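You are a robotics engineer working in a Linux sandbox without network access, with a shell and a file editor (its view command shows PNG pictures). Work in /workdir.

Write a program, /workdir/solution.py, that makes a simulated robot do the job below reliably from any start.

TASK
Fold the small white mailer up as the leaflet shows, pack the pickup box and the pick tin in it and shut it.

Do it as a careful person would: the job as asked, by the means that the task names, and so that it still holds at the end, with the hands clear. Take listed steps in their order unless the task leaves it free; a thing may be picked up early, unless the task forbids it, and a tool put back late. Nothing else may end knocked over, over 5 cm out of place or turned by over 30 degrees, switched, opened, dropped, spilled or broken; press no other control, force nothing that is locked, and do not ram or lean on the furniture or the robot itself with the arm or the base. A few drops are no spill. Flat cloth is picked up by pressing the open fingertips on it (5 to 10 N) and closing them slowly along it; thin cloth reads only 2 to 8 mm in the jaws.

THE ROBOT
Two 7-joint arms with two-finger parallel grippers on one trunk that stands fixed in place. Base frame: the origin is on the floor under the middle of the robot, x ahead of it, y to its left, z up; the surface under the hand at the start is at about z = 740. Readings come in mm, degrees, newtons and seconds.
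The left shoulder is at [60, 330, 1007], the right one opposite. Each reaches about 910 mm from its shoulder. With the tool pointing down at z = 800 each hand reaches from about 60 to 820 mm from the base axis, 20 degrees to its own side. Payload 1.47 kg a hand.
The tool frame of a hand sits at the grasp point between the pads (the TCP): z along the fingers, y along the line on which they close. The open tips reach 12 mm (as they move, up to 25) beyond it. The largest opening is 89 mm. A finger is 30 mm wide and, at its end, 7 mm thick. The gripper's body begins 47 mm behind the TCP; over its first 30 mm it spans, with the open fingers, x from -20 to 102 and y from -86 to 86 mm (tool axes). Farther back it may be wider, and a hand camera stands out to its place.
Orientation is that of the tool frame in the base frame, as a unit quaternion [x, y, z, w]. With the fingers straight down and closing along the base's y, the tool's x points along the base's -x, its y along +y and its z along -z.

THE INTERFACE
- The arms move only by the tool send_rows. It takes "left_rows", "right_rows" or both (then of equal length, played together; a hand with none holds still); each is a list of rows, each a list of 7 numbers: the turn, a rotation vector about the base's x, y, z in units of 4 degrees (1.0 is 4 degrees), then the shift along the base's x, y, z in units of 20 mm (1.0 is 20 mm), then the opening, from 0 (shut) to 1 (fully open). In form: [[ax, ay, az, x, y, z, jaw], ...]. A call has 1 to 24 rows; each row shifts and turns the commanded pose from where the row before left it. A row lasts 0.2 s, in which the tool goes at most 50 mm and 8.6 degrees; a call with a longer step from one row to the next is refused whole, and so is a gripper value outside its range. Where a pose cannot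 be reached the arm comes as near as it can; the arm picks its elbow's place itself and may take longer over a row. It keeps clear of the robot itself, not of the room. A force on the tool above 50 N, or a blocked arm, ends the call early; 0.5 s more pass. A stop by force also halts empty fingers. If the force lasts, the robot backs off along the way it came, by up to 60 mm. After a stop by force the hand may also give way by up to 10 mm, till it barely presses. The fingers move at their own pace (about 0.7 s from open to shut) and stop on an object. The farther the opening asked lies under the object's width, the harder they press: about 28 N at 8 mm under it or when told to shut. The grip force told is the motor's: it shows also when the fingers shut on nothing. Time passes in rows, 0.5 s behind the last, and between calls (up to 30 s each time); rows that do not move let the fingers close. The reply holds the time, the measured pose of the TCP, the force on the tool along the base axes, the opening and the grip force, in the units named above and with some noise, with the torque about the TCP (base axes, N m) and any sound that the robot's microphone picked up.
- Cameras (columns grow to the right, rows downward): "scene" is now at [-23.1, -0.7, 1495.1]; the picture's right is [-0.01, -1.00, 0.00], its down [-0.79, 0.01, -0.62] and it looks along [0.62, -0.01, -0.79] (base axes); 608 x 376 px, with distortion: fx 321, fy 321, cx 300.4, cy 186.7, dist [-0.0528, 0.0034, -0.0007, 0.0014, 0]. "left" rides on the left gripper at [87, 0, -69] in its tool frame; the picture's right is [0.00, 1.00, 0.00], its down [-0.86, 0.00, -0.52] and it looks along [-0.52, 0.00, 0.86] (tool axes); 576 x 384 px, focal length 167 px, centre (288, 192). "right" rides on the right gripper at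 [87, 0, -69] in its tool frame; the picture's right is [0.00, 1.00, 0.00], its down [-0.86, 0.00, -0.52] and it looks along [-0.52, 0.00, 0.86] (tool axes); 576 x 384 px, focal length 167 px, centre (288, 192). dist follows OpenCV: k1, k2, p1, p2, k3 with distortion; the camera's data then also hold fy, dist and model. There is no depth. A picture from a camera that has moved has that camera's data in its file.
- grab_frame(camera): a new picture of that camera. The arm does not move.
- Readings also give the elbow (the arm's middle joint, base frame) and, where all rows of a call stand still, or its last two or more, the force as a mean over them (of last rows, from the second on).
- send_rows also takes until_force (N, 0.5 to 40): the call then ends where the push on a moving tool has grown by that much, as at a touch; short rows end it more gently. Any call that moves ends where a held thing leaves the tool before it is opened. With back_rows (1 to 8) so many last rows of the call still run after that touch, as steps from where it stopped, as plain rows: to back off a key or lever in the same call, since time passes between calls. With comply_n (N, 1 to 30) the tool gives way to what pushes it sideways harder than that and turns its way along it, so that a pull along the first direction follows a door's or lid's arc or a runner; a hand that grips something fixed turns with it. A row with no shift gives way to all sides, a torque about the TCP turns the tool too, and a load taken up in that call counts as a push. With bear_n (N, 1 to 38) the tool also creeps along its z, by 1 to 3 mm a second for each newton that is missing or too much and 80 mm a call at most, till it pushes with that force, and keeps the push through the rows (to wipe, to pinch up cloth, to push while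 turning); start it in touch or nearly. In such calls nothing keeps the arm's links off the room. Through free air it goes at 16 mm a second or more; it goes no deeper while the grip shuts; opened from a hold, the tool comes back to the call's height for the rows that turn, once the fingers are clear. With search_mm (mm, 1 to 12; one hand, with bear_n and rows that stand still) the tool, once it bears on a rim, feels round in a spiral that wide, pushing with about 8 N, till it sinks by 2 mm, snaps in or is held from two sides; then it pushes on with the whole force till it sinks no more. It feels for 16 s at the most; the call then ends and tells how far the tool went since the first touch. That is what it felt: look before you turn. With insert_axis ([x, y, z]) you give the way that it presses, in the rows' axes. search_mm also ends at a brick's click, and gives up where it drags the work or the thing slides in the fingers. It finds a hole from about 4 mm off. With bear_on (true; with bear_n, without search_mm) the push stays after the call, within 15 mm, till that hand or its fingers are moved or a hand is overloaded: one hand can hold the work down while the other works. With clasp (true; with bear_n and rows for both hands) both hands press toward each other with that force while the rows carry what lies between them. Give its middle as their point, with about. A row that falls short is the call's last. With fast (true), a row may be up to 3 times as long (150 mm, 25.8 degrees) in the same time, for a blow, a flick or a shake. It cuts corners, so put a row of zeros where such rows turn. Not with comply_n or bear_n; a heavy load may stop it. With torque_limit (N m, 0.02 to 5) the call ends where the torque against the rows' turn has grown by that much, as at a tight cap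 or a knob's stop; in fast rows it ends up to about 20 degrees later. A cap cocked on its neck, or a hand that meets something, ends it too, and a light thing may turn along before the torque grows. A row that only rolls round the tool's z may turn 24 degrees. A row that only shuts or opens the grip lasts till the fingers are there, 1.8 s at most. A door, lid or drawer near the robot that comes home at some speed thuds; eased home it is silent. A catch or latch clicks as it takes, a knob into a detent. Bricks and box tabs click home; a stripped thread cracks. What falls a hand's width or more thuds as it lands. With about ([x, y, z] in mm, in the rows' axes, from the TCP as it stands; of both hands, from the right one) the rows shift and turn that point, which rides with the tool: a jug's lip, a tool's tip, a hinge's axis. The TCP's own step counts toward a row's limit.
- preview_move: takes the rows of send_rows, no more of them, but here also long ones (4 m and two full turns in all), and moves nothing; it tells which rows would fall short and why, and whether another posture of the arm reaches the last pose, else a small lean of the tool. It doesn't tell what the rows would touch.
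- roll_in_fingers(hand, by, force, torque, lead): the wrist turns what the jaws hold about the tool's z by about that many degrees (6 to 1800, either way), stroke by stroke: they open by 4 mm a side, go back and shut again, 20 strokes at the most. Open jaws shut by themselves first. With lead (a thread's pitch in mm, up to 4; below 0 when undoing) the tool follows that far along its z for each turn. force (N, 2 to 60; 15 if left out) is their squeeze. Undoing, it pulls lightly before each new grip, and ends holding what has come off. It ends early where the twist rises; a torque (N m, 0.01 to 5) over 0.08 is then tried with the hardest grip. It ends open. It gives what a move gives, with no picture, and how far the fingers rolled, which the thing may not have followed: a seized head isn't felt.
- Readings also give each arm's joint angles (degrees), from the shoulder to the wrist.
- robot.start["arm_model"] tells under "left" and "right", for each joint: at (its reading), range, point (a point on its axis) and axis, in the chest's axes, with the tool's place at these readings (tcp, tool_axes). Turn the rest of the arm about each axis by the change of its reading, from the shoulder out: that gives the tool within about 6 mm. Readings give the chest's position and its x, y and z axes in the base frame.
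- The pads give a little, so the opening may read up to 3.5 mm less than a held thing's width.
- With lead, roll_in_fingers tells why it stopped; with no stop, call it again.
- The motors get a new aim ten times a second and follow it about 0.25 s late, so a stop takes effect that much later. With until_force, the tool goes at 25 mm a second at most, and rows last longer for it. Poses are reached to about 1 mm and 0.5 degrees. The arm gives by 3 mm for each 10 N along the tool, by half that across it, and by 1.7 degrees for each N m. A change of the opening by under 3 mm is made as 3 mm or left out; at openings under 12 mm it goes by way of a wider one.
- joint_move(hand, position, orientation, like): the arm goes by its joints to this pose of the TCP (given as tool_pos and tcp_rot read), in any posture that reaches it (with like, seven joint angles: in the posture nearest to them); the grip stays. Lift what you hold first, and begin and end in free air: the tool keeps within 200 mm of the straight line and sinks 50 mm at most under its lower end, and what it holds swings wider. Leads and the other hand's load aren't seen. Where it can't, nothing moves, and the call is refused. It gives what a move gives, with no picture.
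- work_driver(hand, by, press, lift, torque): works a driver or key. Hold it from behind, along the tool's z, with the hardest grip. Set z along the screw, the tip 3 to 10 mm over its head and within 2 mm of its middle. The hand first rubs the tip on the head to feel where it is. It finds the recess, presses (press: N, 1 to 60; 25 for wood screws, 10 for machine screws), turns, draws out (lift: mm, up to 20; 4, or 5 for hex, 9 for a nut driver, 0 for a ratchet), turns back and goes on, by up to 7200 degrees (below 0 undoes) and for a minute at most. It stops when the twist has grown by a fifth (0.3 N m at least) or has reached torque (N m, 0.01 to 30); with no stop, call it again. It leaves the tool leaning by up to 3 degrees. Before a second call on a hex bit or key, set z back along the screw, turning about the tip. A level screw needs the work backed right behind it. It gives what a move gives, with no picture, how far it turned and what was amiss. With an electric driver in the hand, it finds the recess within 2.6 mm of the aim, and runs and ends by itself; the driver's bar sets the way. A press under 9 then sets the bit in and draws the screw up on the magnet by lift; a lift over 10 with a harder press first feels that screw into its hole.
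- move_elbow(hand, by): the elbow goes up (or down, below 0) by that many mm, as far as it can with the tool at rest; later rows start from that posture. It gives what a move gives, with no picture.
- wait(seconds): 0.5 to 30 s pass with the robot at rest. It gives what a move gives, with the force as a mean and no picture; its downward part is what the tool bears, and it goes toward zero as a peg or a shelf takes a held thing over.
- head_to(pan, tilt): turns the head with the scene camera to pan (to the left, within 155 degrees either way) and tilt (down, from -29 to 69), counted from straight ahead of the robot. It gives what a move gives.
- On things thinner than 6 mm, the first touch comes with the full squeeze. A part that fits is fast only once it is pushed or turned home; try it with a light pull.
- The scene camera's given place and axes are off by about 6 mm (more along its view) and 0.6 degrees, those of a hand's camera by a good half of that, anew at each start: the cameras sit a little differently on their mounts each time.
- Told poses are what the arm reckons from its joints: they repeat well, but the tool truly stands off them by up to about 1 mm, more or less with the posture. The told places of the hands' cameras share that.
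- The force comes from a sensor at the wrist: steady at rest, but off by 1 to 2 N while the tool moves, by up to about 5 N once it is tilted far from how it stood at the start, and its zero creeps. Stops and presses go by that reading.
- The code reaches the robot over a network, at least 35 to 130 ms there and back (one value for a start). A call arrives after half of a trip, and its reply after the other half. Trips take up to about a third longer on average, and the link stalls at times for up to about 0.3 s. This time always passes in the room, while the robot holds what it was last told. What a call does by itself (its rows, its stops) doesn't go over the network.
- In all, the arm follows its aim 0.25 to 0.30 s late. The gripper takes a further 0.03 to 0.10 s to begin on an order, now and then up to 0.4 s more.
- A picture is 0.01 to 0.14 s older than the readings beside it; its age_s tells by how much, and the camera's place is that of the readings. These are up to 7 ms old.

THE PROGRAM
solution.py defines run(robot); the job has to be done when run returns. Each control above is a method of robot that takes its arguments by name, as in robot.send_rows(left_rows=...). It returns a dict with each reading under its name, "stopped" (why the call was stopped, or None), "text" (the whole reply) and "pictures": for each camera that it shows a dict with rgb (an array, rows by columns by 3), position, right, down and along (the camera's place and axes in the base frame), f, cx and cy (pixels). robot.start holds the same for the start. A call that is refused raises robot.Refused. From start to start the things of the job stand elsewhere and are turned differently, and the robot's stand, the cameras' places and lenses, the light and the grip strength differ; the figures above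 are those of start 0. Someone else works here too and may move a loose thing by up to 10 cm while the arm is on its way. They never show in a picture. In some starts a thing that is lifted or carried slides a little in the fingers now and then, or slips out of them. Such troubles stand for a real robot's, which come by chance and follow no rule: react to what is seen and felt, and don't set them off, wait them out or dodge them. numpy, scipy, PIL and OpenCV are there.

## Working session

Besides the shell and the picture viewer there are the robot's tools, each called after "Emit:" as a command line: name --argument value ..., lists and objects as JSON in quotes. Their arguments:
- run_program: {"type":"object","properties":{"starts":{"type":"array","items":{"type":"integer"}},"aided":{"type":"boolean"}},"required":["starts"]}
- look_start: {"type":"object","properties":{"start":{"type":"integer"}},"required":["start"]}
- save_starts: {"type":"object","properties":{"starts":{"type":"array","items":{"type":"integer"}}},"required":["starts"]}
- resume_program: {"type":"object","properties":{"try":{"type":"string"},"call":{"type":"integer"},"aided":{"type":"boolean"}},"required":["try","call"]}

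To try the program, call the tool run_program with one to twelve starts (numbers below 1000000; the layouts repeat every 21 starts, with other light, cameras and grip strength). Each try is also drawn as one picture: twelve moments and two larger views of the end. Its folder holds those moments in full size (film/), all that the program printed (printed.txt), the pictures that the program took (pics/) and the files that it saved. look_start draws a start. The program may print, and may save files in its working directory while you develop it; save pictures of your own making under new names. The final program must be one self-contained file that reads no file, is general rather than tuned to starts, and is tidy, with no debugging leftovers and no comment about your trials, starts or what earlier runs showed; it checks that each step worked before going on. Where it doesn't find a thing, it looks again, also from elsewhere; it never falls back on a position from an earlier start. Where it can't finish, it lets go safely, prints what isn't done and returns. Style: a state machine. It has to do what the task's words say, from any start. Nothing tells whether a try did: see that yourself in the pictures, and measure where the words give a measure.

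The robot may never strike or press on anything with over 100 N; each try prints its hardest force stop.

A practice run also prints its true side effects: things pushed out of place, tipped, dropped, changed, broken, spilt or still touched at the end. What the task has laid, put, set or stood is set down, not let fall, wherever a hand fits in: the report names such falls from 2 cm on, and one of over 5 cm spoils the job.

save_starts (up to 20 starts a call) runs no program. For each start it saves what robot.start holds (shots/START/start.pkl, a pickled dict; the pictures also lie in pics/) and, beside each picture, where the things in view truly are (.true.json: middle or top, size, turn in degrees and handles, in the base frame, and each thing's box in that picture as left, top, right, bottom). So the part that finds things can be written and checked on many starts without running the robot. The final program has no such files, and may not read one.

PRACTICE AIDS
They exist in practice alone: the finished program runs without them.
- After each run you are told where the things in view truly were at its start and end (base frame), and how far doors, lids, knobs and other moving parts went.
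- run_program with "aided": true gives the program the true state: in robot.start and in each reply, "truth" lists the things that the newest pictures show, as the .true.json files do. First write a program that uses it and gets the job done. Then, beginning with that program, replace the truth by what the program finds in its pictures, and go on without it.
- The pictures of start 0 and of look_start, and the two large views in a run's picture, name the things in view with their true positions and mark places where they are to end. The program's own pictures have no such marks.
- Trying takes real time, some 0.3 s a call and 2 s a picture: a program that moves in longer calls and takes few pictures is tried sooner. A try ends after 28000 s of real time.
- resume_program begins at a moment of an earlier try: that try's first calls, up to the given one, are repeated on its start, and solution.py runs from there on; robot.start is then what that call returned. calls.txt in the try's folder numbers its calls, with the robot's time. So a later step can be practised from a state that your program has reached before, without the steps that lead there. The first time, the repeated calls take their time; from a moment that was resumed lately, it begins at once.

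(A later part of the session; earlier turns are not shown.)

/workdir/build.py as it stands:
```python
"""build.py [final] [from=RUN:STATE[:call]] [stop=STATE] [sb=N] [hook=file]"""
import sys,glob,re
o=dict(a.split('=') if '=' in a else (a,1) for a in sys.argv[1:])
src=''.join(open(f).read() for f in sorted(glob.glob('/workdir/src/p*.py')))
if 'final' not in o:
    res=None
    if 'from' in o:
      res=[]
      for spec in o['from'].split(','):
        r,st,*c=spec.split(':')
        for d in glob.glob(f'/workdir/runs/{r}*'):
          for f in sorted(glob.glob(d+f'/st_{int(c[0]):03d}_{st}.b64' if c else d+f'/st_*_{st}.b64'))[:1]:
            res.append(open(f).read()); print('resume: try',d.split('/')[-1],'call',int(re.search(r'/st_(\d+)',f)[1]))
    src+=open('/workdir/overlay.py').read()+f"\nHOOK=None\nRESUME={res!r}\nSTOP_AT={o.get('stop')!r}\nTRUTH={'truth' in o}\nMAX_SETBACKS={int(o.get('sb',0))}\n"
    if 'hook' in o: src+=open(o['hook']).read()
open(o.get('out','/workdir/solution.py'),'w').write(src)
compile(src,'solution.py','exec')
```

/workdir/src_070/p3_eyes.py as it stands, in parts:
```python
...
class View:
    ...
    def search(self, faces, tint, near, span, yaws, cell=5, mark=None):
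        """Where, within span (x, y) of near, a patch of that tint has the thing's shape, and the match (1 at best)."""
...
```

```bash
cd /workdir && cat overlay.py; cat mont.py; cat lg.py; cat an.py
```

```text
# ================================================================ DEVELOPMENT OVERLAY
import base64, pickle, sys, traceback, zlib
np.set_printoptions(precision=1, suppress=True, linewidth=250)
SHORT = {'front wall': 'F', 'back wall': 'B', 'lid': 'L', 'tuck flap': 'T'}
for _s in ('left', 'right'):
    for _n, _k in (('front ear', 'fe'), ('back ear', 'be'), ('lid wing', 'w'), ('outer wall', 'o'), ('wall top', 't'), ('inner wall', 'i')):
        SHORT[f'{_s} {_n}'] = _s[0] + _k


def f3(v):
    return ','.join('%.1f' % x for x in v)


class Proxy:
    def __init__(self, robot, start, n):
        self.r, self.start, self.n, self.Refused = robot, start, n, robot.Refused
        self.T, self.A, self.job, self.fresh, self.t = {}, {}, None, set(), 0
        self.note(start)

    def log(self, *a):
        with open('log.txt', 'a') as f:
            print(*a, file=f)

    def note(self, r):
        out = []
        self.t = r.get('time_s', self.t)
        if r.get('truth'):
            self.fresh = set()
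        for t in r.get('truth') or []:
            name = t['name'].replace('small white mailer ', '')
            self.fresh.add(name)
            if 'now' in t:
                k = SHORT.get(name, name)
                if abs(self.A.get(k, 0) - t['now']) > 0.7:
                    out.append('%s=%.0f' % (k, t['now']))
                    self.A[k] = t['now']
            elif name in ('small white mailer', 'pickup box', 'pick tin'):
                v = vec(*t['centre'], wrap(t['yaw'] + 90 * (name[0] == 's')), t.get('tilt', 0))
                if name not in self.T or np.abs(v - self.T[name]).max() > 0.5:
                    out.append('%s@%s' % ({'s': 'M'}.get(name[0], name[-3:]), ','.join('%.0f' % x for x in v)))
                self.T[name] = v
        return ' '.join(out)

    def true_place(self, name='small white mailer'):
        v = self.T.get(name)
        return None if v is None else Place(v[0], v[1], v[3])

    def __getattr__(self, name):
        def call(**kw):
            where = [f'{f.name}:{f.lineno}' for f in traceback.extract_stack()[:-1] if f.name in Job.__dict__ and f.name not in ('run', 'step', 'view')]
            try:
                r = getattr(self.r, name)(**kw)
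            except self.Refused as e:
                self.log('REFUSED', name, where, e)
                self.n += 1
                raise
            self.n += 1
            tr = self.note(r)
            o = [self.n, '%.1f' % self.t, '>'.join(where[-2:]), kw.get('camera') or {'send_rows': ''}.get(name, name)]
            if name != 'grab_frame' and self.job:
                fr = self.job.arms.frame
                for h in ('left', 'right'):
                    if f'{h}_rows' in kw or kw.get('hand') == h or np.linalg.norm(r[h + '_contact_force']) > 4:
                        R = Rotation.from_quat(r[h + '_tcp_rot']).as_matrix()
                        o.append('|%s %s F%s w%.1f' % (h[0].upper() if f'{h}_rows' in kw else h[0], f3(fr.to_local(r[h + '_tool_pos'] + TIP * R[:, 2])),
                                                       f3(np.array(r[h + '_contact_force']) @ fr.axes), r[h + '_width']))
                extra = [l for l in r['text'].split('\n') if not l.startswith(('time_s', 'left_', 'right_', 'chest', 'stops so far', 'head pan', 'left joints', 'right joints'))]
                if extra:
                    tr += ' >> ' + ' | '.join(extra).replace('; the commanded pose is now the measured one', '')[:170]
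            self.log(*o, '#', tr)
            with open('rec.pkl', 'ab') as f:
                pickle.dump((self.n, name, kw, {k: v for k, v in r.items() if k != 'pictures'}), f)
            if name == 'grab_frame' and self.job:
                with open('frames.pkl', 'ab') as f:
                    j = self.job
                    pickle.dump(dict(n=self.n, camera=kw['camera'], pic=r['pictures'][kw['camera']], mounts=dict(j.mounts), edge=j.edge,
                                     mailer=j.mailer and tuple(j.mailer), folds=dict(j.folds), loose=set(j.loose), T=dict(self.T), A=dict(self.A),
                                     fresh=set(self.fresh), where=where), f)
            return r
        return call


def plain(v):
    if isinstance(v, Place): return ('@P', tuple(map(float, v)))
    if isinstance(v, Item): return ('@I', v.name)
    if isinstance(v, State): return ('@S', v.name)
    if isinstance(v, (Layout, Chart)): return ('@O', type(v).__name__, plain({k: x for k, x in v.__dict__.items() if k not in ('x', 'y', 'points', 'free')}))
    if isinstance(v, Counter): return ('@C', [(plain(k), x) for k, x in v.items()])
    if isinstance(v, dict): return ('@D', [(plain(k), plain(x)) for k, x in v.items()])
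    if isinstance(v, np.ndarray): return ('@A', v.tolist(), str(v.dtype))
    if isinstance(v, (list, tuple, set)): return ('@' + type(v).__name__, [plain(x) for x in v])
    if isinstance(v, np.generic): return v.item()
    return v


def rich(v):
    if not isinstance(v, tuple): return v
    k = v[0]
    if k == '@P': return Place(*v[1])
    if k == '@I': return BOX if v[1] == BOX.name else TIN
    if k == '@S': return State[v[1]]
    if k == '@C': return Counter({rich(a): b for a, b in v[1]})
    if k == '@D': return {rich(a): rich(b) for a, b in v[1]}
    if k == '@A': return np.array(v[1], v[2])
    if k == '@O':
        o = object.__new__(globals()[v[1]])
        o.__dict__.update(rich(v[2]))
        if v[1] == 'Layout':
            o.chart = Chart((o.edge + 15, o.edge + 520), (-680, 680), 4)
            o.free = cv2.distanceTransform(1 - o.taken, cv2.DIST_L2, 5) * o.chart.cell
        return o
    return {'@list': list, '@tuple': tuple, '@set': set}[k](rich(x) for x in v[1])


class DevJob(Job):
    def step(self):
        P = self.robot
        d = dict(n=P.n, A=P.A, T=P.T, start={k: v for k, v in P.start.items() if k not in ('pictures', 'truth')},
                 job={k: v for k, v in self.__dict__.items() if k not in ('robot', 'arms')},
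                 arms={k: v for k, v in self.arms.__dict__.items() if k not in ('robot', 'chains', 'reply')},
                 reply={k: v for k, v in self.arms.reply.items() if k not in ('pictures', 'truth')})
        with open('st_%03d_%s.b64' % (P.n, self.state.name), 'w') as f:
            f.write(base64.b64encode(zlib.compress(pickle.dumps(plain(d)))).decode())
        P.log('=====', self.state.name, 'after call', P.n, ' '.join('%s=%.0f' % kv for kv in P.A.items() if abs(kv[1]) > 1))
        if self.state.name == STOP_AT or sum(self.setbacks.values()) > MAX_SETBACKS:
            print('stop before', self.state.name, 'call', P.n, 't', P.t, ' '.join('%s=%.0f' % kv for kv in P.A.items() if abs(kv[1]) > 1))
            raise SystemExit
        try:
            if HOOK: HOOK(self)
            return super().step()
        except (Setback, P.Refused) as e:
            P.log('!!!!! SETBACK', e)
            print('call', P.n, end=' ')
            raise

    def locate(self, *a, **k):
        old = self.mailer
        P = self.robot
        try:
            r = super().locate(*a, **k)
        except Setback:
            if not TRUTH: raise
            P.log('   locate FAILED')
            r = [self.view(NAME[h]) for h in a]
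        t = P.true_place()
        if t:
            e = lambda p: f3([*t.to_local(vec(p.x, p.y, TABLE))[:2], wrap(p.yaw - t.yaw)])
            P.log('   locate: err', e(self.mailer), 'before', e(old), '' if 'small white mailer' in P.fresh else '(stale)')
            if TRUTH and (t.distance(self.mailer) > 3 or abs(wrap(t.yaw - self.mailer.yaw)) > 1.5):
                self.mailer = self.arms.frame = t
                P.log('   locate REPLACED')
        return r


_fit = fit


def fit(views, faces, tint, place, *a, **k):
    r = _fit(views, faces, tint, place, *a, **k)
    with open('log.txt', 'a') as f:
        print('   fit', [v.camera for v in views], len(faces), f3(r[0]), 'share %.2f' % r[1], file=f)
    return r


def run(robot):
    if RESUME:
        ds = [rich(pickle.loads(zlib.decompress(base64.b64decode(r)))) for r in RESUME]
        d = min(ds, key=lambda d: sum(np.abs(np.subtract(d['reply'][k], robot.start[k])).sum() for k in ('left_tool_pos', 'right_tool_pos')))
        P = Proxy(robot, d['start'], d['n'])
        P.A, P.T = d['A'], d['T']
        job = DevJob(P)
        job.__dict__.update(d['job'])
        job.arms.__dict__.update(d['arms'])
        job.arms.reply = d['reply']
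    else:
        P = Proxy(robot, robot.start, 0)
        job = DevJob(P)
    P.job = job
    try:
        job.run()
    except SystemExit:
        pass
    print('end t', P.t, 'calls', P.n, ' '.join('%s=%.0f' % kv for kv in P.A.items()))
import pickle, cv2, numpy as np, json
ims=[]
for s in range(21):
    d=pickle.load(open(f'shots/{s}/start.pkl','rb'))
    im=d['pictures']['scene']['rgb'][30:280,60:540,::-1].copy()
    cv2.putText(im,str(s),(5,20),0,0.7,(0,255,255),2)
    ims.append(im)
    T={}
    for c in ('scene','left','right'):
        for t in json.load(open(f'shots/{s}/pics/000_{c}.true.json'))['things']: T[t['name']]=t
    out=[]
    for n in ('small white mailer','small white mailer inside','pickup box','pick tin'):
        t=T.get(n)
        out.append(None if t is None else (t.get('centre',t.get('top')),t['size'],t['yaw']))
    print(s,out,[n for n in T if 'mailer' not in n and 'pick' not in n], d['left_tool_pos'], d['right_tool_pos'])
for k in range(2):
    a=ims[k*12:k*12+12]
    while len(a)%3: a.append(np.zeros_like(ims[0]))
    cv2.imwrite(f'v/m{k}.png',np.vstack([np.hstack(a[i:i+3]) for i in range(0,len(a),3)]))
"""lg.py RUN [from_call [to_call]] [-v] : condensed log"""
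import sys,glob,re
a=[x for x in sys.argv[1:] if x!='-v']; verbose='-v' in sys.argv
for d in sorted(glob.glob(f'/workdir/runs/{a[0]}'+('' if 'start' in a[0] else '*'))):
    print('#####',d.split('/')[-1]); lo=a[1] if len(a)>1 else '0'; hi=a[2] if len(a)>2 else '9999'; n=0; on=False
    for l in open(d+'/log.txt'):
        l=l.rstrip(); m=re.match(r'(\d+) [\d.]+ ',l)
        if m: n=int(m[1])
        if not on and (n>=int(lo) if lo.isdigit() else l.startswith('===== '+lo)): on=True
        elif on and (n>int(hi) if hi.isdigit() else l.startswith('===== '+hi)): print(l[:200]); break
        if not on: continue
        l=re.sub(r'^(\d+) [\d.]+ ',r'\1 ',l); l=re.sub(r'locate:\d+>','',l); l=re.sub(r'(-?\d+\.\d)(?=[, ])',lambda m:'%.0f'%float(m[1]) if 'err' not in l and 'w'+m[1] not in l else m[1],l)
        l=l.replace(',741,',',').replace(' w0.0','').replace('(the readings are from after the stop)','').replace('the force on the tool changed by as much as was asked; the commanded pose now lies on the row\'s li','touch')
        if not verbose:
            if m and l.endswith('#') : continue
            if l.startswith('   fit'):
                if ' 34 ' in l: print('   fit',l[-4:],end='')
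                continue
            l=re.sub(r'\|[lr] \S+ (F\S+)( w\S+)?',r'|h\1',l)
        print(l[:200])
"""an.py RUN a b keys: log lines with exact angles"""
exec(open('/workdir/fr.py').read())
import re
S={'F':'front wall','B':'back wall','L':'lid','T':'tuck flap'}
for s in ('left','right'):
    for n,k in (('front ear','fe'),('back ear','be'),('lid wing','w'),('outer wall','o'),('wall top','t'),('inner wall','i')): S[s[0]+k]=f'{s} {n}'
R=recs(sys.argv[1]); d=sorted(glob.glob(f'/workdir/runs/{sys.argv[1]}'+('' if 'start' in sys.argv[1] else '*')))[0]
for l in open(d+'/log.txt'):
    m=re.match(r'(\d+) [\d.]+ \S* (.*?)#',l)
    if not m or not int(sys.argv[2])<=int(m[1])<=int(sys.argv[3]): continue
    r=R[int(m[1])][2]; T={t['name'].replace('small white mailer ',''):t.get('now') for t in r.get('truth') or []}
    print(m[1],m[2].strip(),'#',' '.join(f'{k}={T.get(S[k])}' for k in sys.argv[4:]),'g%.0f/%.0f'%(r.get('left_grip_force',0),r.get('right_grip_force',0)),'CLICK'*('click' in r['text']))
```

```bash
cd /workdir && python3 - <<'E'
import cv2,numpy as np
d='runs/071_start123/'
a=[cv2.imread(d+f) for f in ('pics/076_left.png','pics/077_right.png','pics/096_left.png','pics/097_right.png')]
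b=[cv2.imread(d+'film/'+f) for f in ('06_91s.png','07_104s.png')]
b=[cv2.resize(x,(576,384)) for x in b]
cv2.imwrite('v/a.png',np.vstack([np.hstack(a[:2]),np.hstack(a[2:]),np.hstack(b)]))
E
python3 build.py sb=6 stop=SQUARE_UP
```

```text
(no output)
```

View /workdir/v/a.png

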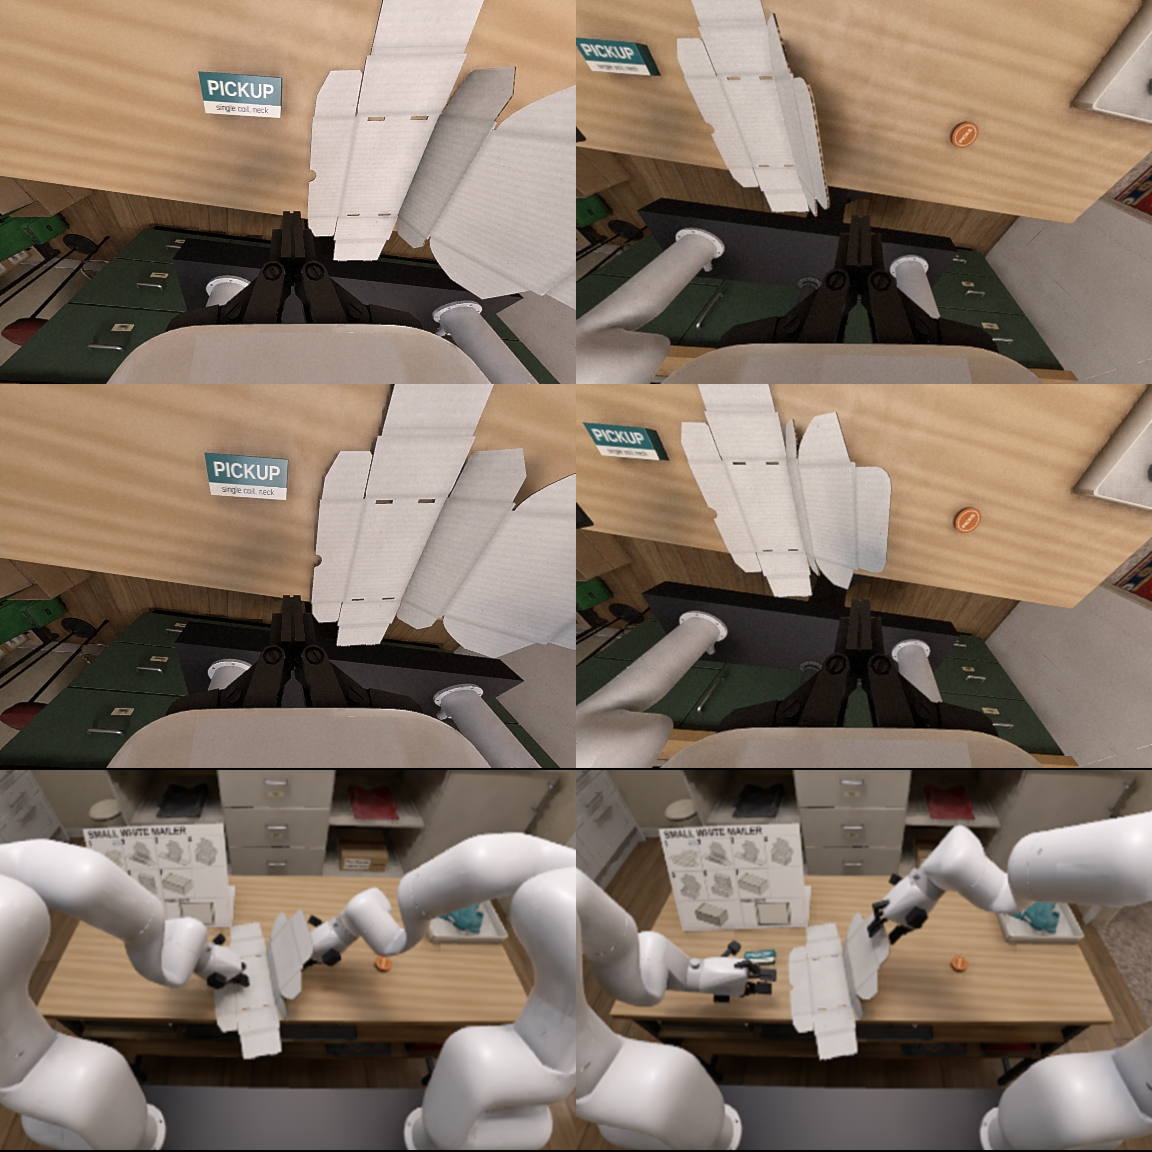

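Emit:
run_program --starts '[123]' --aided true

```text
start 123: the program ran to its end; ended at 150 s after 86 calls; force stops 0; side effects: none; picture: runs/072_start123/film.png
truly, at the start (base frame, mm): small white mailer middle [511.0, -25.0, 741.0], turned -99.0 degrees; pickup box middle [515.0, 314.0, 749.0], turned -84.0 degrees; small white mailer inside top [515.0, -26.0, 743.0], turned -99.0 degrees; pick tin middle [503.0, -298.0, 748.0], turned -18.0 degrees; small white mailer right front ear middle [413.0, -120.0, 741.0], turned to -0.0 degrees (shut 90.0, open 0.0); small white mailer right wall top middle [488.0, -174.0, 741.0], turned to 0.0 degrees (shut 90.0, open 0.0); small white mailer right inner wall middle [483.0, -206.0, 741.0], turned to 0.0 degrees (shut 90.0, open 0.0); small white mailer right outer wall middle [493.0, -142.0, 741.0], turned to -0.0 degrees (shut 90.0, open 0.0); small white mailer left front ear middle [447.0, 95.0, 741.0], turned to -0.0 degrees (shut 90.0, open 0.0); small white mailer right back ear middle [576.0, -145.0, 741.0], turned to 0.0 degrees (shut 90.0, open 0.0); small white mailer left inner wall middle [539.0, 156.0, 741.0], turned to 0.0 degrees (shut 90.0, open 0.0); small white mailer left wall top middle [534.0, 124.0, 741.0], turned to 0.0 degrees (shut 90.0, open 0.0); small white mailer front wall middle [429.0, -12.0, 741.0], turned to 0.0 degrees (shut 90.0, open 0.0); small white mailer left outer wall middle [529.0, 92.0, 741.0], turned to -0.0 degrees (shut 90.0, open 0.0); small white mailer back wall middle [594.0, -38.0, 741.0], turned to -0.0 degrees (shut 90.0, open 0.0); small white mailer right lid wing middle [660.0, -148.0, 741.0], turned to 0.0 degrees (shut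 90.0, open 0.0)
truly, at the end (base frame, mm): small white mailer middle [441.0, 94.0, 741.0], turned -170.0 degrees; pickup box middle [515.0, 314.0, 749.0], turned -84.0 degrees; small white mailer inside top [442.0, 90.0, 743.0], turned -170.0 degrees; pick tin middle [503.0, -298.0, 748.0], turned -18.0 degrees; small white mailer front wall middle [431.0, 153.0, 770.0], turned to 79.4 degrees (shut 90.0, open 0.0); small white mailer right front ear middle [325.0, 146.0, 767.0], turned to -31.4 degrees (shut 90.0, open 0.0); small white mailer right outer wall middle [325.0, 74.0, 742.0], turned to 0.0 degrees (shut 90.0, open 0.0); small white mailer left front ear middle [532.0, 183.0, 767.0], turned to -31.4 degrees (shut 90.0, open 0.0); small white mailer right wall top middle [292.0, 68.0, 742.0], turned to 0.0 degrees (shut 90.0, open 0.0); small white mailer tuck flap middle [468.0, -60.0, 899.0], turned to 1.3 degrees (shut 90.0, open 0.0); small white mailer back wall middle [452.0, 31.0, 769.0], turned to 69.1 degrees (shut 90.0, open 0.0); small white mailer right inner wall middle [261.0, 63.0, 742.0], turned to -0.0 degrees (shut 90.0, open 0.0); small white mailer right back ear middle [347.0, 7.0, 766.0], turned to -14.8 degrees (shut 90.0, open 0.0); small white mailer lid middle [460.0, -12.0, 837.0], turned to -17.9 degrees (shut 90.0, open 0.0); small white mailer right lid wing middle [363.0, -29.0, 838.0], turned to 0.0 degrees (shut 90.0, open 0.0); small white mailer left lid wing middle [557.0, 4.0, 838.0], turned to 0.1 degrees (shut 90.0, open 0.0)
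truly, parts that move: small white mailer right front ear turns from 90 (shut) to 0 (open) degrees: -0 at the start, -60.2 to 0.4 on the way, -31.4 at the end; small white mailer right wall top turns from 90 (shut) to 0 (open) degrees: 0 at the start, 0 to 0.1 on the way, 0 at the end; small white mailer right inner wall turns from 90 (shut) to 0 (open) degrees: 0 at the start, 0 to 0 on the way, -0 at the end; small white mailer right outer wall turns from 90 (shut) to 0 (open) degrees: -0 at the start, -0.2 to 0.5 on the way, 0 at the end; small white mailer left front ear turns from 90 (shut) to 0 (open) degrees: -0 at the start, -60.2 to 0.5 on the way, -31.4 at the end; small white mailer right back ear turns from 90 (shut) to 0 (open) degrees: 0 at the start, -40.6 to 0.6 on the way, -14.8 at the end; small white mailer left inner wall turns from 90 (shut) to 0 (open) degrees: 0 at the start, 0 to 0.1 on the way, 0.1 at the end; small white mailer left wall top turns from 90 (shut) to 0 (open) degrees: 0 at the start, 0 to 0.1 on the way, 0.1 at the end
stop before SQUARE_UP call 86 t 150.3 T=2 L=-18 B=69 F=79 lbe=-15 rbe=-15 rfe=-31 lfe=-31
end t 150.3 calls 86 T=2 L=-18 B=69 F=79 lbe=-15 rbe=-15 rfe=-31 lfe=-31
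```

```bash
cd /workdir && paste <(sed -n 29,70p runs/071_start123/calls.txt) <(sed -n 29,70p runs/072_start123/calls.txt); python3 lg.py 072_start123 LIFT_LID -v | cut -c1-210
```

```text
29 46.9 s send_rows	29 48.6 s send_rows
30 46.9 s grab_frame	30 48.7 s grab_frame
31 47.0 s grab_frame	31 48.7 s grab_frame
32 49.7 s send_rows	32 51.5 s send_rows
33 51.1 s send_rows	33 52.9 s send_rows
34 52.7 s send_rows	34 54.5 s send_rows
35 53.5 s send_rows	35 55.2 s send_rows
36 54.3 s send_rows	36 56.0 s send_rows
37 55.1 s send_rows	37 56.8 s send_rows
38 55.9 s send_rows	38 57.6 s send_rows
39 55.9 s grab_frame	39 57.6 s grab_frame
40 57.9 s send_rows	40 59.7 s send_rows
41 59.5 s send_rows	41 61.3 s send_rows
42 60.9 s send_rows	42 62.6 s send_rows
43 61.7 s send_rows	43 63.4 s send_rows
44 65.7 s send_rows	44 67.4 s send_rows
45 67.3 s send_rows	45 69.0 s send_rows
46 71.2 s send_rows	46 72.8 s send_rows
47 73.0 s send_rows	47 74.6 s send_rows
48 77.0 s send_rows	48 78.6 s send_rows
49 78.6 s send_rows	49 80.2 s send_rows
50 80.8 s send_rows	50 82.3 s send_rows
51 84.8 s send_rows	51 86.1 s send_rows
52 86.4 s send_rows	52 87.3 s send_rows
53 87.4 s send_rows	53 88.3 s send_rows
54 88.3 s send_rows	54 90.5 s send_rows
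55 90.5 s send_rows	55 94.5 s send_rows
56 93.9 s send_rows	56 96.6 s send_rows
57 95.9 s send_rows	57 97.4 s send_rows
58 96.7 s send_rows	58 99.8 s send_rows
59 99.0 s send_rows	59 99.8 s grab_frame
60 99.1 s grab_frame	60 99.9 s grab_frame
61 99.1 s grab_frame	61 104.5 s send_rows
62 103.7 s send_rows	62 106.2 s send_rows
63 105.5 s send_rows	63 108.0 s send_rows
64 107.2 s send_rows	64 109.6 s send_rows
65 108.8 s send_rows	65 111.2 s send_rows
66 110.4 s send_rows	66 115.8 s send_rows
67 112.8 s send_rows	67 121.2 s send_rows
68 115.2 s send_rows	68 124.0 s send_rows
69 117.0 s send_rows	69 126.0 s send_rows
70 118.7 s joint_move	70 127.5 s send_rows
##### 072_start123
===== LIFT_LID after call 24
25 hold_for_back_wall:1209>park:1001  |L -1,270,249 F0.0,0,0.0 #
26 hold_for_back_wall:1209>park:1003 joint_move |l 0.0,270,250 F-0,0,0 #
27 hold_for_back_wall:1209>park:1001  |R 0,-271,250 F-0,0,0 #
28 hold_for_back_wall:1209>park:1003 joint_move |r -0,-270,250 F-0,0.0,0 #
29 lift_lid:1244>hold_for_back_wall:1210  |L -61,60,150 F0,-0,0 |R 270,-40,170 F-0,-0,0 #
30 locate:957 left #
31 locate:957 right #
   fit ['left', 'right'] 51 444,90,-80 share 0.97
   locate: err -0.3,-1.0,-0.5 before -0.7,-1.3,-0.5
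32 lift_lid:1244>hold_for_back_wall:1213  |L -39,0,110 F-0,-0,0 #
33 lift_lid:1244>hold_for_back_wall:1214  |L -20,-0,13 F-0,-0,0 #
34 lift_lid:1244>hold_for_back_wall:1214  |L -20,-0,5 F4,2,16 # M@445,90,-80,0
35 lift_lid:1244>hold_for_back_wall:1214  |L -20,-0,5 F0,3,15 #
36 lift_lid:1244>hold_for_back_wall:1214  |L -20,-1,5 F-2,3,15 #
37 lift_lid:1244>hold_for_back_wall:1214  |L -20,-0,5 F-1,1,16 # M@445,90,-79,0
38 lift_lid:1244>hold_for_back_wall:1214  |L -20,-0,5 F-1,1,16 #
39 locate:957 right #
   fit ['right'] 51 444,90,-80 share 0.99
   locate: err 0.4,-0.8,-0.5 before -0.3,-1.0,-0.5
40 lift_lid:1246>prise_flap:1225  |l -20,-1,5 F-1,1,16 |R 247,0,8 F0,-0,0 w69.9 #
41 lift_lid:1246>prise_flap:1227  |l -20,-1,5 F-1,1,16 |R 243,0,-2 F-0,-0,2 w70.3 #
42 lift_lid:1246>prise_flap:1229  |l -20,-1,5 F-1,1,16 |R 234,-0,-2 F3,-0,2 w70.7 #
43 lift_lid:1246>prise_flap:1230  |l -20,-1,5 F-1,1,16 |R 234,-0,-2 F6,1,2 w71.0 # M@445,90,-80,0
44 lift_lid:1246>prise_flap:1233  |l -21,-1,5 F-2,1,16 |R 199,-1,103 F5,-1,2 w71.0 # M@445,91,-80,0 T=7 L=26 B=10
45 lift_lid:1246>prise_flap:1236  |l -21,-1,5 F-2,1,16 |R 250,-0,104 F0,-0,0.0 w69.9 # T=0 B=-0 L=5
46 lift_lid:1251  |l -21,-1,5 F-1,1,16 |R 177,-0,117 F1,-0,-0 w70.3 # T=4 L=24 B=17
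47 lift_lid:1254>pinch:1029  |l -21,-1,5 F-2,1,16 |R 177,-0,118 F3,-0,0 w3.3 # T=2 L=28 B=24
48 lift_lid:1257  |l -20,-1,5 F-2,-0,17 |R 136,-0,157 F-2,-0,-5 w3.3 # M@445,90,742,-80,1 T=-3 F=1 L=9 B=55
49 lift_lid:1260  |l -20,-1,5 F-2,0,16 |R 179,0,200 F0,-0,0 w52.9 # M@445,90,-80,0 T=-0 B=40 L=10
===== BACK_WALL after call 49 L=10 B=40 F=1
50 back_wall:1267  |l -20,-1,5 F-0,1,15 |R 156,0,34 F1,-0,0 #
51 back_wall:1268>crease:1036  |l -21,-1,5 F-3,0,16 |R 18,3,31 F12,-6,16 # M@445,93,-79,0 B=140 L=-24 lbe=-9 rbe=-9
52 back_wall:1268>crease:1040  |l -21,-1,5 F-3,1,16 |R 15,3,27 F13,-8,21 # B=146 L=-36 lbe=-24 rbe=-24
53 back_wall:1268>crease:1040  |l -21,-1,5 F-3,1,15 |R 13,3,24 F13,-9,24 # B=151 L=-45 lbe=-41 rbe=-41
54 back_wall:1268>crease:1042  |l -21,-1,5 F-3,1,16 |R 120,0.0,41 F-0,-0,0 # L=-18 B=75 rbe=-20 lbe=-20
55 back_wall:1270  |L -135,-0,70 F-0,-0,-0 |R 220,0,270 F-0,-0,0 # M@444,93,-79,0
===== LIFT_FRONT after call 55 L=-18 B=75 F=1 lbe=-20 rbe=-20
56 look_along_the_middle:1275>park:1001  |L 0,270,251 F0,-0,-0 #
57 look_along_the_middle:1275>park:1003  |L 0,270,250 F0,-0,-0 #
58 lift_front:1284>look_along_the_middle:1276  |L -150,28,151 F0,-0,0.0 |R 190,-20,270 F-0,-0,0.0 #
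59 locate:957 left #
60 locate:957 right #
   fit ['left', 'right'] 51 442,94,-80 share 0.92
   locate: err -1.4,-2.1,-1.0 before 3.5,-0.4,-0.5
61 lift_front:1295  |L -138,-27,84 F0,0,0 w50.3 |R 144,0,166 F0,-0,0 w59.9 #
62 lift_front:1297>pinch:1029  |R 144,0,166 F-0,-0,0 w3.0 # M@444,94,742,-80,0 B=74
63 lift_front:1298  |R 209,1,108 F1,-0,1 w3.0 # M@445,92,760,-80,18 T=2 L=-21 B=66 rbe=-11 lbe=-11
64 lift_front:1299  |L -80,-28,60 F0,-0,-0 w50.3 # M@445,92,761,-80,18
65 lift_front:1300>pinch:1029  |L -80,-28,60 F0,-0,-0 w3.0 # M@445,91,765,-80,22 L=-19 B=68
66 lift_front:1301  |R 221,0,270 F-0,-0,-0 w50.0 # lbe=-12
67 lift_front:1304  |L -71,-28,37 F0,0,0 w3.0 # M@443,94,743,-80,1 F=60 B=69 rbe=-15 L=-18
68 lift_front:1305  |L -110,-28,109 F0,0,-0 w40.0 # M@443,95,-80,0 F=56
===== FRONT_WALL after call 68 T=2 L=-18 B=69 F=56 lbe=-12 rbe=-15
69 look_along_the_middle:1275>park:1001  |L 0,270,250 F-0,-0,-1 w40.0 # lbe=-15
70 look_along_the_middle:1275>park:1003  |L 1,270,251 F-0,0,-1 w40.0 #
71 front_wall:1310>look_along_the_middle:1276  |L -149,28,150 F-0,-0,-0 |R 190,-20,270 F-0,-0,0 #
72 locate:957 left #
73 locate:957 right #
   fit ['left', 'right'] 51 436,94,-81 share 0.87
   locate: err -0.5,-6.9,-0.6 before 0.7,-1.5,0.0
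74 front_wall:1312  |R 16,27,101 F-0,-0,0 #
75 front_wall:1313  |R 20,28,12 F-0,-0,0 #
76 front_wall:1313  |R 20,27,2 F-3,5,18 # M@443,94,-80,0
77 front_wall:1313  |R 21,27,2 F3,6,19 # M@442,94,-80,0
78 front_wall:1313  |R 21,27,2 F4,2,20 #
79 front_wall:1313  |R 21,27,2 F4,3,20 #
80 front_wall:1313  |R 20,27,2 F5,0,23 #
81 locate:957 left #
   fit ['left'] 51 441,94,-80 share 1.00
   locate: err 0.3,-0.8,-0.1 before -1.4,-5.7,-0.6
82 front_wall:1315  |L -102,-50,21 F-0,-0,-0 |r 19,22,2 F4,0,23 #
83 front_wall:1316>crease:1036  |L -18,-49,27 F-14,-3,14 |r 19,22,2 F5,0,23 # F=146 rfe=-24 lfe=-24
84 front_wall:1316>crease:1040  |L -14,-49,21 F-11,-3,12 |r 19,22,2 F5,0,23 # rfe=-60 F=156 lfe=-60
85 front_wall:1316>crease:1042  |L -119,-50,42 F0.0,0,-0 |r 19,22,2 F5,0,23 # F=79 rfe=-31 lfe=-31
86 front_wall:1318  |L -110,-50,100 F-0,0,-0 w40.0 |R 10,27,270 F0,-0,-1 # M@441,94,-80,0
===== SQUARE_UP after call 86 T=2 L=-18 B=69 F=79 lbe=-15 rbe=-15 rfe=-31 lfe=-31
```

```bash
cd /workdir && python3 build.py sb=6 stop=SQUARE_UP from=072_start123:LIFT_FRONT
```

```text
resume: try 072_start123 call 55
```

Emit:
resume_program --try "071_start123" --call 56 --aided true

```text
start 123: the program ran to its end; ended at 188 s after 55 calls; force stops 1, the hardest at 50 N; side effects: none; picture: runs/073_start123/film.png
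truly, at the start (base frame, mm): small white mailer middle [511.0, -25.0, 741.0], turned -99.0 degrees; pickup box middle [515.0, 314.0, 749.0], turned -84.0 degrees; small white mailer inside top [515.0, -26.0, 743.0], turned -99.0 degrees; pick tin middle [503.0, -298.0, 748.0], turned -18.0 degrees; small white mailer right front ear middle [413.0, -120.0, 741.0], turned to -0.0 degrees (shut 90.0, open 0.0); small white mailer right wall top middle [488.0, -174.0, 741.0], turned to 0.0 degrees (shut 90.0, open 0.0); small white mailer right inner wall middle [483.0, -206.0, 741.0], turned to 0.0 degrees (shut 90.0, open 0.0); small white mailer right outer wall middle [493.0, -142.0, 741.0], turned to -0.0 degrees (shut 90.0, open 0.0); small white mailer left front ear middle [447.0, 95.0, 741.0], turned to -0.0 degrees (shut 90.0, open 0.0); small white mailer right back ear middle [576.0, -145.0, 741.0], turned to 0.0 degrees (shut 90.0, open 0.0); small white mailer left inner wall middle [539.0, 156.0, 741.0], turned to 0.0 degrees (shut 90.0, open 0.0); small white mailer left wall top middle [534.0, 124.0, 741.0], turned to 0.0 degrees (shut 90.0, open 0.0); small white mailer front wall middle [429.0, -12.0, 741.0], turned to 0.0 degrees (shut 90.0, open 0.0); small white mailer left outer wall middle [529.0, 92.0, 741.0], turned to -0.0 degrees (shut 90.0, open 0.0); small white mailer back wall middle [594.0, -38.0, 741.0], turned to -0.0 degrees (shut 90.0, open 0.0); small white mailer right lid wing middle [660.0, -148.0, 741.0], turned to 0.0 degrees (shut 90.0, open 0.0)
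truly, at the end (base frame, mm): small white mailer middle [444.0, 95.0, 742.0], turned -169.0 degrees; pickup box middle [515.0, 314.0, 749.0], turned -84.0 degrees; small white mailer inside top [445.0, 91.0, 743.0], turned -169.0 degrees; pick tin middle [503.0, -298.0, 748.0], turned -18.0 degrees; small white mailer tuck flap middle [480.0, -94.0, 866.0], turned to 0.9 degrees (shut 90.0, open 0.0); small white mailer right lid wing middle [371.0, -50.0, 822.0], turned to 0.0 degrees (shut 90.0, open 0.0); small white mailer lid middle [468.0, -31.0, 822.0], turned to -23.0 degrees (shut 90.0, open 0.0); small white mailer left lid wing middle [565.0, -13.0, 822.0], turned to 0.0 degrees (shut 90.0, open 0.0); small white mailer right back ear middle [351.0, 3.0, 764.0], turned to -10.5 degrees (shut 90.0, open 0.0); small white mailer back wall middle [457.0, 27.0, 767.0], turned to 57.2 degrees (shut 90.0, open 0.0); small white mailer front wall middle [428.0, 177.0, 742.0], turned to 1.2 degrees (shut 90.0, open 0.0); small white mailer left front ear middle [535.0, 196.0, 742.0], turned to 0.3 degrees (shut 90.0, open 0.0); small white mailer right front ear middle [322.0, 155.0, 742.0], turned to 0.1 degrees (shut 90.0, open 0.0); small white mailer right outer wall middle [328.0, 73.0, 742.0], turned to -0.0 degrees (shut 90.0, open 0.0); small white mailer left back ear middle [564.0, 44.0, 764.0], turned to -10.5 degrees (shut 90.0, open 0.0); small white mailer right wall top middle [296.0, 67.0, 742.0], turned to -0.0 degrees (shut 90.0, open 0.0)
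truly, parts that move: small white mailer right front ear turns from 90 (shut) to 0 (open) degrees: -0 at the start, -0 to 0.1 on the way, 0.1 at the end; small white mailer right wall top turns from 90 (shut) to 0 (open) degrees: 0 at the start, 0 to 0.1 on the way, -0 at the end; small white mailer right inner wall turns from 90 (shut) to 0 (open) degrees: 0 at the start, 0 to 0 on the way, -0 at the end; small white mailer right outer wall turns from 90 (shut) to 0 (open) degrees: -0 at the start, -0.2 to 0.6 on the way, -0 at the end; small white mailer left front ear turns from 90 (shut) to 0 (open) degrees: -0 at the start, -0 to 0.3 on the way, 0.3 at the end; small white mailer right back ear turns from 90 (shut) to 0 (open) degrees: 0 at the start, -38.3 to 0.9 on the way, -10.5 at the end; small white mailer left inner wall turns from 90 (shut) to 0 (open) degrees: 0 at the start, 0 to 0.1 on the way, -0 at the end; small white mailer left wall top turns from 90 (shut) to 0 (open) degrees: 0 at the start, 0 to 0.2 on the way, 0 at the end
call 65 LIFT_FRONT: the front wall is not in the jaws
call 78 LIFT_FRONT: the flap is not in the jaws
call 91 LIFT_FRONT: the flap is not in the jaws
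call 104 LIFT_FRONT: the flap is not in the jaws
Not done: LIFT_FRONT, FRONT_WALL, SQUARE_UP, RIGHT_EARS, LEFT_EARS, LEFT_WALL, RIGHT_WALL, PACK_BOX, SHIFT_BOX, PACK_TIN, WINGS, SHUT_LID, PRESS_LID
end t 187.8 calls 110 T=1 L=-23 B=57 F=1 lbe=-10 rbe=-11
```

```bash
cd /workdir && python3 lg.py 073_start123 0 92 -v | cut -c1-230; cat fr.py; python3 - <<'E'
import glob,re
# back wall angle and tipping in all logged runs
for d in sorted(glob.glob('/workdir/runs/06[5-9]_*'))+sorted(glob.glob('/workdir/runs/07*')):
    try: L=open(d+'/log.txt').read().split('\n')
    except: continue
    on=False;out=[]
    for l in L:
        if l.startswith('===== LIFT_FRONT'): on=True; out.append(re.search(r'B=\d+',l)[0] if 'B=' in l else '?')
        elif l.startswith('====='): on=False
        if on and 'err' in l: out.append(l.split()[2])
        if on and re.search(r'lift_front:\d+  \|R',l) and 'M@' in l: out.append(l.split('#')[1][:60])
    if out: print(d[-12:],*out)
E
```

```text
##### 073_start123
===== LIFT_FRONT after call 55 L=-18 B=75 F=1 lbe=-20 rbe=-20
56 look_along_the_middle:1275>park:1001  |L 0.0,270,249 F0,0.0,-0 # M@444,97,-79,0 L=-19 B=76 rbe=-19 lbe=-19
57 look_along_the_middle:1275>park:1003  |L 0,269,249 F0,-0,-0 #
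58 lift_front:1284>look_along_the_middle:1276  |L -150,28,149 F-0,-0,-0 |R 190,-21,266 F-0,-0,0.0 #
59 locate:957 left #
60 locate:957 right #
   fit ['left', 'right'] 51 442,98,-79 share 0.97
   locate: err -1.2,-1.6,-0.4 before 7.4,-1.2,-0.5
61 lift_front:1295  |L -137,-28,83 F0,-0,-0 w50.3 |R 142,-2,161 F0,-0,0 w59.9 #
62 lift_front:1297>pinch:1029  |R 142,-2,161 F0,-0,1 w3.0 # M@444,98,742,-80,0 T=1 B=74
63 lift_front:1298  |R 208,-1,104 F0,-0,1 w3.0 # M@444,95,744,-79,1 T=3 L=-24 B=51 rbe=-11 lbe=-8
64 lift_front:1299  |L -80,-28,59 F0,0,-0 w50.3 #
65 lift_front:1300>pinch:1029  |L -80,-28,59 F0,0,-0 #
!!!!! SETBACK the front wall is not in the jaws
66 let_go:1024  |L -161,-28,94 F0,0,-0 w11.8 #
67 let_go:1024  |R 287,-2,144 F1,-0,0 w69.6 # M@444,95,742,-79,0 T=1 L=-23 B=57
68 let_go:1024>park:1001  |L 0,269,249 F-0,0,0 w11.8 # lbe=-10
69 let_go:1024>park:1003 joint_move |l 0,269,250 F0,0,-0 w11.8 #
70 let_go:1024>park:1001  |R -2,-270,246 F0,-1,1 w69.6 #
71 let_go:1024>park:1003 joint_move |r 0,-270,250 F0,0,-0 w69.6 #
===== LIFT_FRONT after call 71 L=-23 B=57 F=1 lbe=-10 rbe=-11
72 look_along_the_middle:1275>park:1001  |L 0,270,250 F-0,0,-0 w11.8 #
73 look_along_the_middle:1275>park:1003  |L 0,270,250 F0,0,-0 w11.8 #
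74 lift_front:1284>look_along_the_middle:1276  |L -151,28,150 F-0,0,-0 |R 190,-20,270 F0.0,0,0 #
75 locate:957 left #
76 locate:957 right #
   fit ['left', 'right'] 51 442,96,-80 share 0.94
   locate: err -1.3,-1.6,-0.6 before -3.2,-1.2,-0.4
77 lift_front:1295  |L -138,-27,84 F0,-0,-0 w49.6 |R 142,0,165 F0,-0,0 w60.3 #
78 lift_front:1297>pinch:1029  |R 143,0,165 F0,-0,0 #
!!!!! SETBACK the flap is not in the jaws
79 let_go:1024  |L -220,-26,119 F0,0,-0 w61.4 #
80 let_go:1024  |R 194,1,240 F0,-0,0 w69.9 #
81 let_go:1024>park:1001  |L -0,270,250 F0,0,-0 w61.4 #
82 let_go:1024>park:1003 joint_move |l 0,270,250 F0,0,-0 w61.4 #
83 let_go:1024>park:1001  |R -0,-270,250 F0,-0,0 w69.9 #
84 let_go:1024>park:1003 joint_move |r -0,-270,250 F-0,0,0 w69.9 #
===== LIFT_FRONT after call 84 L=-23 B=57 F=1 lbe=-10 rbe=-11
85 look_along_the_middle:1275>park:1001  |L 1,270,250 F-0,1,-0 w61.4 #
86 look_along_the_middle:1275>park:1003  |L 1,270,250 F0,0,-0 w61.4 #
87 lift_front:1284>look_along_the_middle:1276  |L -150,28,150 F-0,0,-0 |R 190,-20,270 F-0,0.0,0.0 #
88 locate:957 left #
89 locate:957 right #
   fit ['left', 'right'] 51 442,96,-80 share 0.94
   locate: err -1.3,-1.4,-0.5 before -1.3,-1.6,-0.6
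90 lift_front:1295  |L -138,-28,84 F-0,0,-0 w50.3 |R 143,0,165 F0,0,0 w59.9 #
91 lift_front:1297>pinch:1029  |R 143,0,165 F0,-0,0 #
!!!!! SETBACK the flap is not in the jaws
92 let_go:1024  |L -220,-27,120 F-0,-0,-0 w62.5 #
93 159.5 let_go:1024  |R 192.7,-0.7,239.4 F-0.2,-0.4,0.0 w70.3 #
"""helpers to replay saved frames offline"""
import sys,glob,pickle
exec(''.join(open(f).read() for f in sorted(glob.glob('/workdir/src/p*.py'))))
np.set_printoptions(precision=1,suppress=True,linewidth=200)
def frames(run):
    out={}
    for d in sorted(glob.glob(f'/workdir/runs/{run}'+('' if 'start' in run else '*'))):
        f=open(d+'/frames.pkl','rb')
        while True:
            try: r=pickle.load(f); out[r['n']]=r
            except EOFError: break
        return out
def view(r): return View(r['camera'],r['pic'],dict(r['mounts']),r['edge'])
def true(r,name='small white mailer'):
    v=r['T'][name]; return Place(v[0],v[1],v[3])
def draw(v,faces,tint,place,sc=2,crop=None,span=3,flip=True):
    im=cv2.resize(v.picture['rgb'][...,::-1],None,fx=sc,fy=sc,interpolation=cv2.INTER_CUBIC)
    pts,n=v.outline(faces,place)
    px=v.project(place.to_base(pts)) if len(pts) else np.zeros((0,2))
    f=v.edges(px,n,tint,span) if len(pts) else []
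    for p,k,e in zip(px,n,f):
        q=tuple(((p+.5)*sc).astype(int))
        cv2.circle(im,q,1,(255,0,0) if np.isinf(e) else (0,0,255) if np.isnan(e) else (0,255,0) if abs(e)<1.3 else (0,255,255),-1)
    if crop:
        c=((v.project(place.to_base(vec(0,0,8))[None])[0])*sc).astype(int); im=cv2.copyMakeBorder(im,*[2000]*4,0)
        im=im[c[1]+2000-crop:c[1]+2000+crop,c[0]+2000-crop:c[0]+2000+crop]
    return im[::-1,::-1].copy() if flip and v.camera!='scene' else im
def grid(ims,cols,path='/workdir/v/a.png'):
    h=max(i.shape[0] for i in ims); w=max(i.shape[1] for i in ims)
    ims=[cv2.copyMakeBorder(i,0,h-i.shape[0],0,w-i.shape[1],0) for i in ims]
    while len(ims)%cols: ims.append(np.zeros_like(ims[0]))
    cv2.imwrite(path,np.vstack([np.hstack(ims[i:i+cols]) for i in range(0,len(ims),cols)]))
def recs(run):
    f=open(sorted(glob.glob(f'/workdir/runs/{run}'+('' if 'start' in run else '*')))[0]+'/rec.pkl','rb'); out={}
    while True:
        try: r=pickle.load(f); out[r[0]]=r[1:]
        except EOFError: return out
/065_start10 B=75 -1.1,-0.7,-0.3  M@508,29,758,-80,17 T=1 L=-20 B=66 lbe=-8  M@508,28,764,-80,22
/065_start14 B=75 -1.0,0.1,-0.0  M@494,31,760,-80,17 T=2 L=-23 B=66 rbe=-14 lbe=-12  M@495,31,766,-80,22 T=1 rbe=-13 lbe=-14
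s/065_start3 B=74 -1.9,-3.6,-1.2  M@504,75,758,-80,18 L=-19 B=65 lbe=-7  M@504,74,764,-80,23
s/065_start4 B=75 -2.3,-1.2,-0.9  M@442,32,760,-79,17 T=3 L=-23 B=66 rbe=-14 lbe=-12  M@442,32,765,-80,22 T=1 lbe=-13
s/066_start1 B=75 -1.4,-1.3,0.1  M@557,14,759,-80,18 T=0 L=-19 B=66 lbe=-7
/066_start10 B=75 -1.1,-0.6,-0.4  M@503,27,757,-79,16 T=1 L=-22 B=66 lbe=-8  M@503,27,764,-79,22
/066_start11 B=71 -2.1,-1.7,-0.1  M@444,30,759,-79,18 T=-2 L=-14 B=62 rbe=-7 lbe=-7  M@443,29,763,-79,23 F=1 rbe=-6
/066_start15 B=77 -1.9,-0.9,-0.3
s/066_start2 B=71 -0.7,-0.3,-0.1  M@493,90,760,-80,19 B=62 rbe=-6 lbe=-7
s/066_start3 B=75 -1.4,-3.3,-1.2  M@505,74,759,-80,18 L=-18 B=65 lbe=-8  M@506,73,764,-80,23
s/066_start4 B=71 -1.6,-1.7,-0.2  M@442,30,760,-80,19 B=62 rbe=-6 lbe=-7
s/066_start5 B=74 0.2,0.2,-0.2  M@508,30,756,-80,16 L=-21 B=65 lbe=-7
s/066_start6 B=74 0.5,0.5,-0.3  M@506,29,758,-80,17 T=1 L=-20 B=66 lbe=-8
s/066_start7 B=76 -1.7,0.3,-1.1  M@505,27,757,-80,16 T=1 L=-23 B=67 lbe=-8  M@505,27,764,-80,23 lbe=-10
s/066_start8 B=76 0.6,-0.5,-0.4  M@443,47,761,-79,17 T=3 L=-23 B=66 rbe=-13 lbe=-13  M@444,45,766,-80,22 T=1
s/066_start9 B=74 -1.3,0.1,-0.8  M@510,29,758,-80,17 T=1 L=-21 B=65 lbe=-8  M@511,28,763,-80,22
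s/067_start0 B=70 -0.5,-0.0,-0.5  M@494,28,758,-79,18 B=62 rbe=-6 lbe=-6  M@495,28,763,-79,23
/067_start10 B=74 -1.2,-0.5,-0.4  M@506,30,757,-79,17 T=1 L=-20 B=66 lbe=-8
/067_start12 B=70 -1.2,-0.1,0.0  M@494,13,758,-80,18 B=62 rbe=-6 lbe=-6
/067_start13 B=75 0.0,-0.3,0.2  M@493,30,761,-80,17 T=2 L=-22 B=66 rbe=-13 lbe=-12
/067_start16 B=70 0.3,-0.5,0.4  M@444,29,759,-80,18 B=62 rbe=-6 lbe=-6  M@443,27,764,-80,24 B=66
/067_start17 B=77 -0.1,-0.6,-0.5  M@493,33,760,-79,16 T=4 L=-27 B=68 rbe=-16 lbe=-13
/067_start18 B=76 -1.1,0.1,-0.1  M@444,90,761,-80,17 T=3 L=-22 B=65 rbe=-15 lbe=-13  M@444,89,766,-80,22 T=1 rbe=-13
/067_start19 B=76 -0.3,-0.0,0.2  M@507,-18,756,-80,16 T=2 L=-23 B=66 lbe=-7
/067_start20 B=75 -1.7,-2.6,-0.5  M@492,31,761,-79,19 T=2 L=-20 B=66 rbe=-12 lbe=-10  M@493,30,765,-80,22 F=1
s/067_start5 B=74 0.4,-0.2,-1.1  M@509,29,758,-80,17 L=-18 B=65 lbe=-6
s/067_start7 B=75 -1.6,-0.2,-1.0  M@510,30,757,-80,17 T=0 L=-20 B=65 lbe=-7  M@511,29,763,-80,23 lbe=-9
s/067_start9 B=76 -0.7,0.3,-1.0  M@507,31,757,-79,16 T=2 L=-23 B=67 lbe=-9  M@507,29,764,-78,23
/068_start17 B=75 -0.6,-0.2,-0.8  M@494,31,760,-79,17 T=2 L=-22 B=65 rbe=-13 lbe=-12  M@494,30,766,-79,22 T=1
/068_start19 B=75 -0.5,0.0,0.2  M@506,1,759,-80,18 L=-19 B=66 lbe=-7
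/068_start21 B=73 -1.0,-1.3,-0.9  M@495,31,760,-80,18 T=1 L=-19 B=65 rbe=-10 lbe=-8
/068_start22 B=74 -1.8,-1.5,-0.3  M@555,14,758,-79,17 T=1 L=-20 B=66 lbe=-7  M@555,13,764,-79,23
/068_start23 B=74 -0.2,-1.7,-0.2  M@494,92,761,-79,19 T=1 L=-19 B=66 rbe=-9 lbe=-10
/068_start24 B=74 -0.4,0.7,-0.4  M@507,72,757,-80,16 L=-19 B=65 lbe=-7
/068_start25 B=73 -1.0,0.5,-0.5  M@446,33,759,-79,19 B=63 rbe=-5 lbe=-6
/068_start27 B=74 0.7,0.1,0.1  M@507,28,757,-80,16 T=1 L=-21 B=65 lbe=-8  M@506,27,765,-80,23
/068_start29 B=74 -0.7,-0.4,-0.8  M@443,46,760,-80,16 T=2 L=-22 B=65 rbe=-12 lbe=-12  M@444,45,765,-80,22 T=1
/068_start32 B=76 -0.3,-1.1,-0.4  M@444,35,760,-78,18 T=2 L=-22 B=67 rbe=-8 lbe=-10  M@444,33,764,-78,23 F=1
/068_start35 B=74 -1.6,-1.0,-0.4  M@494,33,761,-80,18 T=2 L=-20 B=65 rbe=-11 lbe=-10  M@494,31,765,-80,22 F=1 rbe=-12
s/068_start7 B=74 -1.0,0.2,-1.1  M@512,31,758,-80,17 T=1 L=-20 B=65 lbe=-6
/069_start47 B=76 -2.0,-1.5,0.4  M@505,30,757,-79,16 T=1 L=-22 B=66 lbe=-9
/069_start51 B=70 -0.2,0.2,0.4  M@506,27,758,-80,18 T=-2 B=62 lbe=-6
/069_start52 B=70 -1.1,-0.8,-0.5  M@506,30,759,-80,18 L=-12 B=61 lbe=-5  M@505,28,763,-80,23 F=0 B=64
/069_start54 B=75 -1.6,-0.7,-0.2  M@494,35,760,-79,18 T=3 L=-24 B=68 rbe=-12 lbe=-10  M@494,34,765,-79,22 T=1 lbe=-11
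/069_start55 B=77 -1.9,-0.4,0.3  M@493,31,761,-80,17 T=3 L=-24 B=66 rbe=-15 lbe=-15
/069_start57 B=74 -1.3,-0.5,-0.9  M@443,31,760,-79,17 T=2 L=-22 B=66 rbe=-12 lbe=-11
/069_start58 B=73 -1.8,-0.7,-0.1  M@444,35,759,-78,18 L=-16 B=64 rbe=-6 lbe=-6  M@443,33,764,-79,23
/069_start60 B=78 -1.1,-0.0,0.0  M@444,78,761,-79,16 T=4 L=-28 B=68 rbe=-16 lbe=-15
/069_start62 B=77 -0.7,-0.7,-0.3  M@490,31,761,-79,17 T=4 L=-26 B=68 rbe=-15 lbe=-13
/069_start66 B=74 -1.4,0.5,-0.7  M@508,75,758,-79,18 L=-18 B=65 lbe=-6
/069_start69 B=75 -1.8,-1.5,-1.0  M@509,14,759,-80,18 L=-19 B=66 lbe=-8  M@509,14,763,-80,23
/069_start77 B=71 -1.7,-1.8,-0.2  M@495,26,759,-80,18 L=-14 B=62 rbe=-6 lbe=-6
072_start123 B=75 -1.4,-2.1,-1.0  M@445,92,760,-80,18 T=2 L=-21 B=66 rbe=-11 lbe=-11
073_start123 B=75 -1.2,-1.6,-0.4  M@444,95,744,-79,1 T=3 L=-24 B=51 rbe=-11 lbe=-8 B=57 -1.3,-1.6,-0.6 B=57 -1.3,-1.4,-0.5 B=57 -1.2,-1.8,-0.5
```

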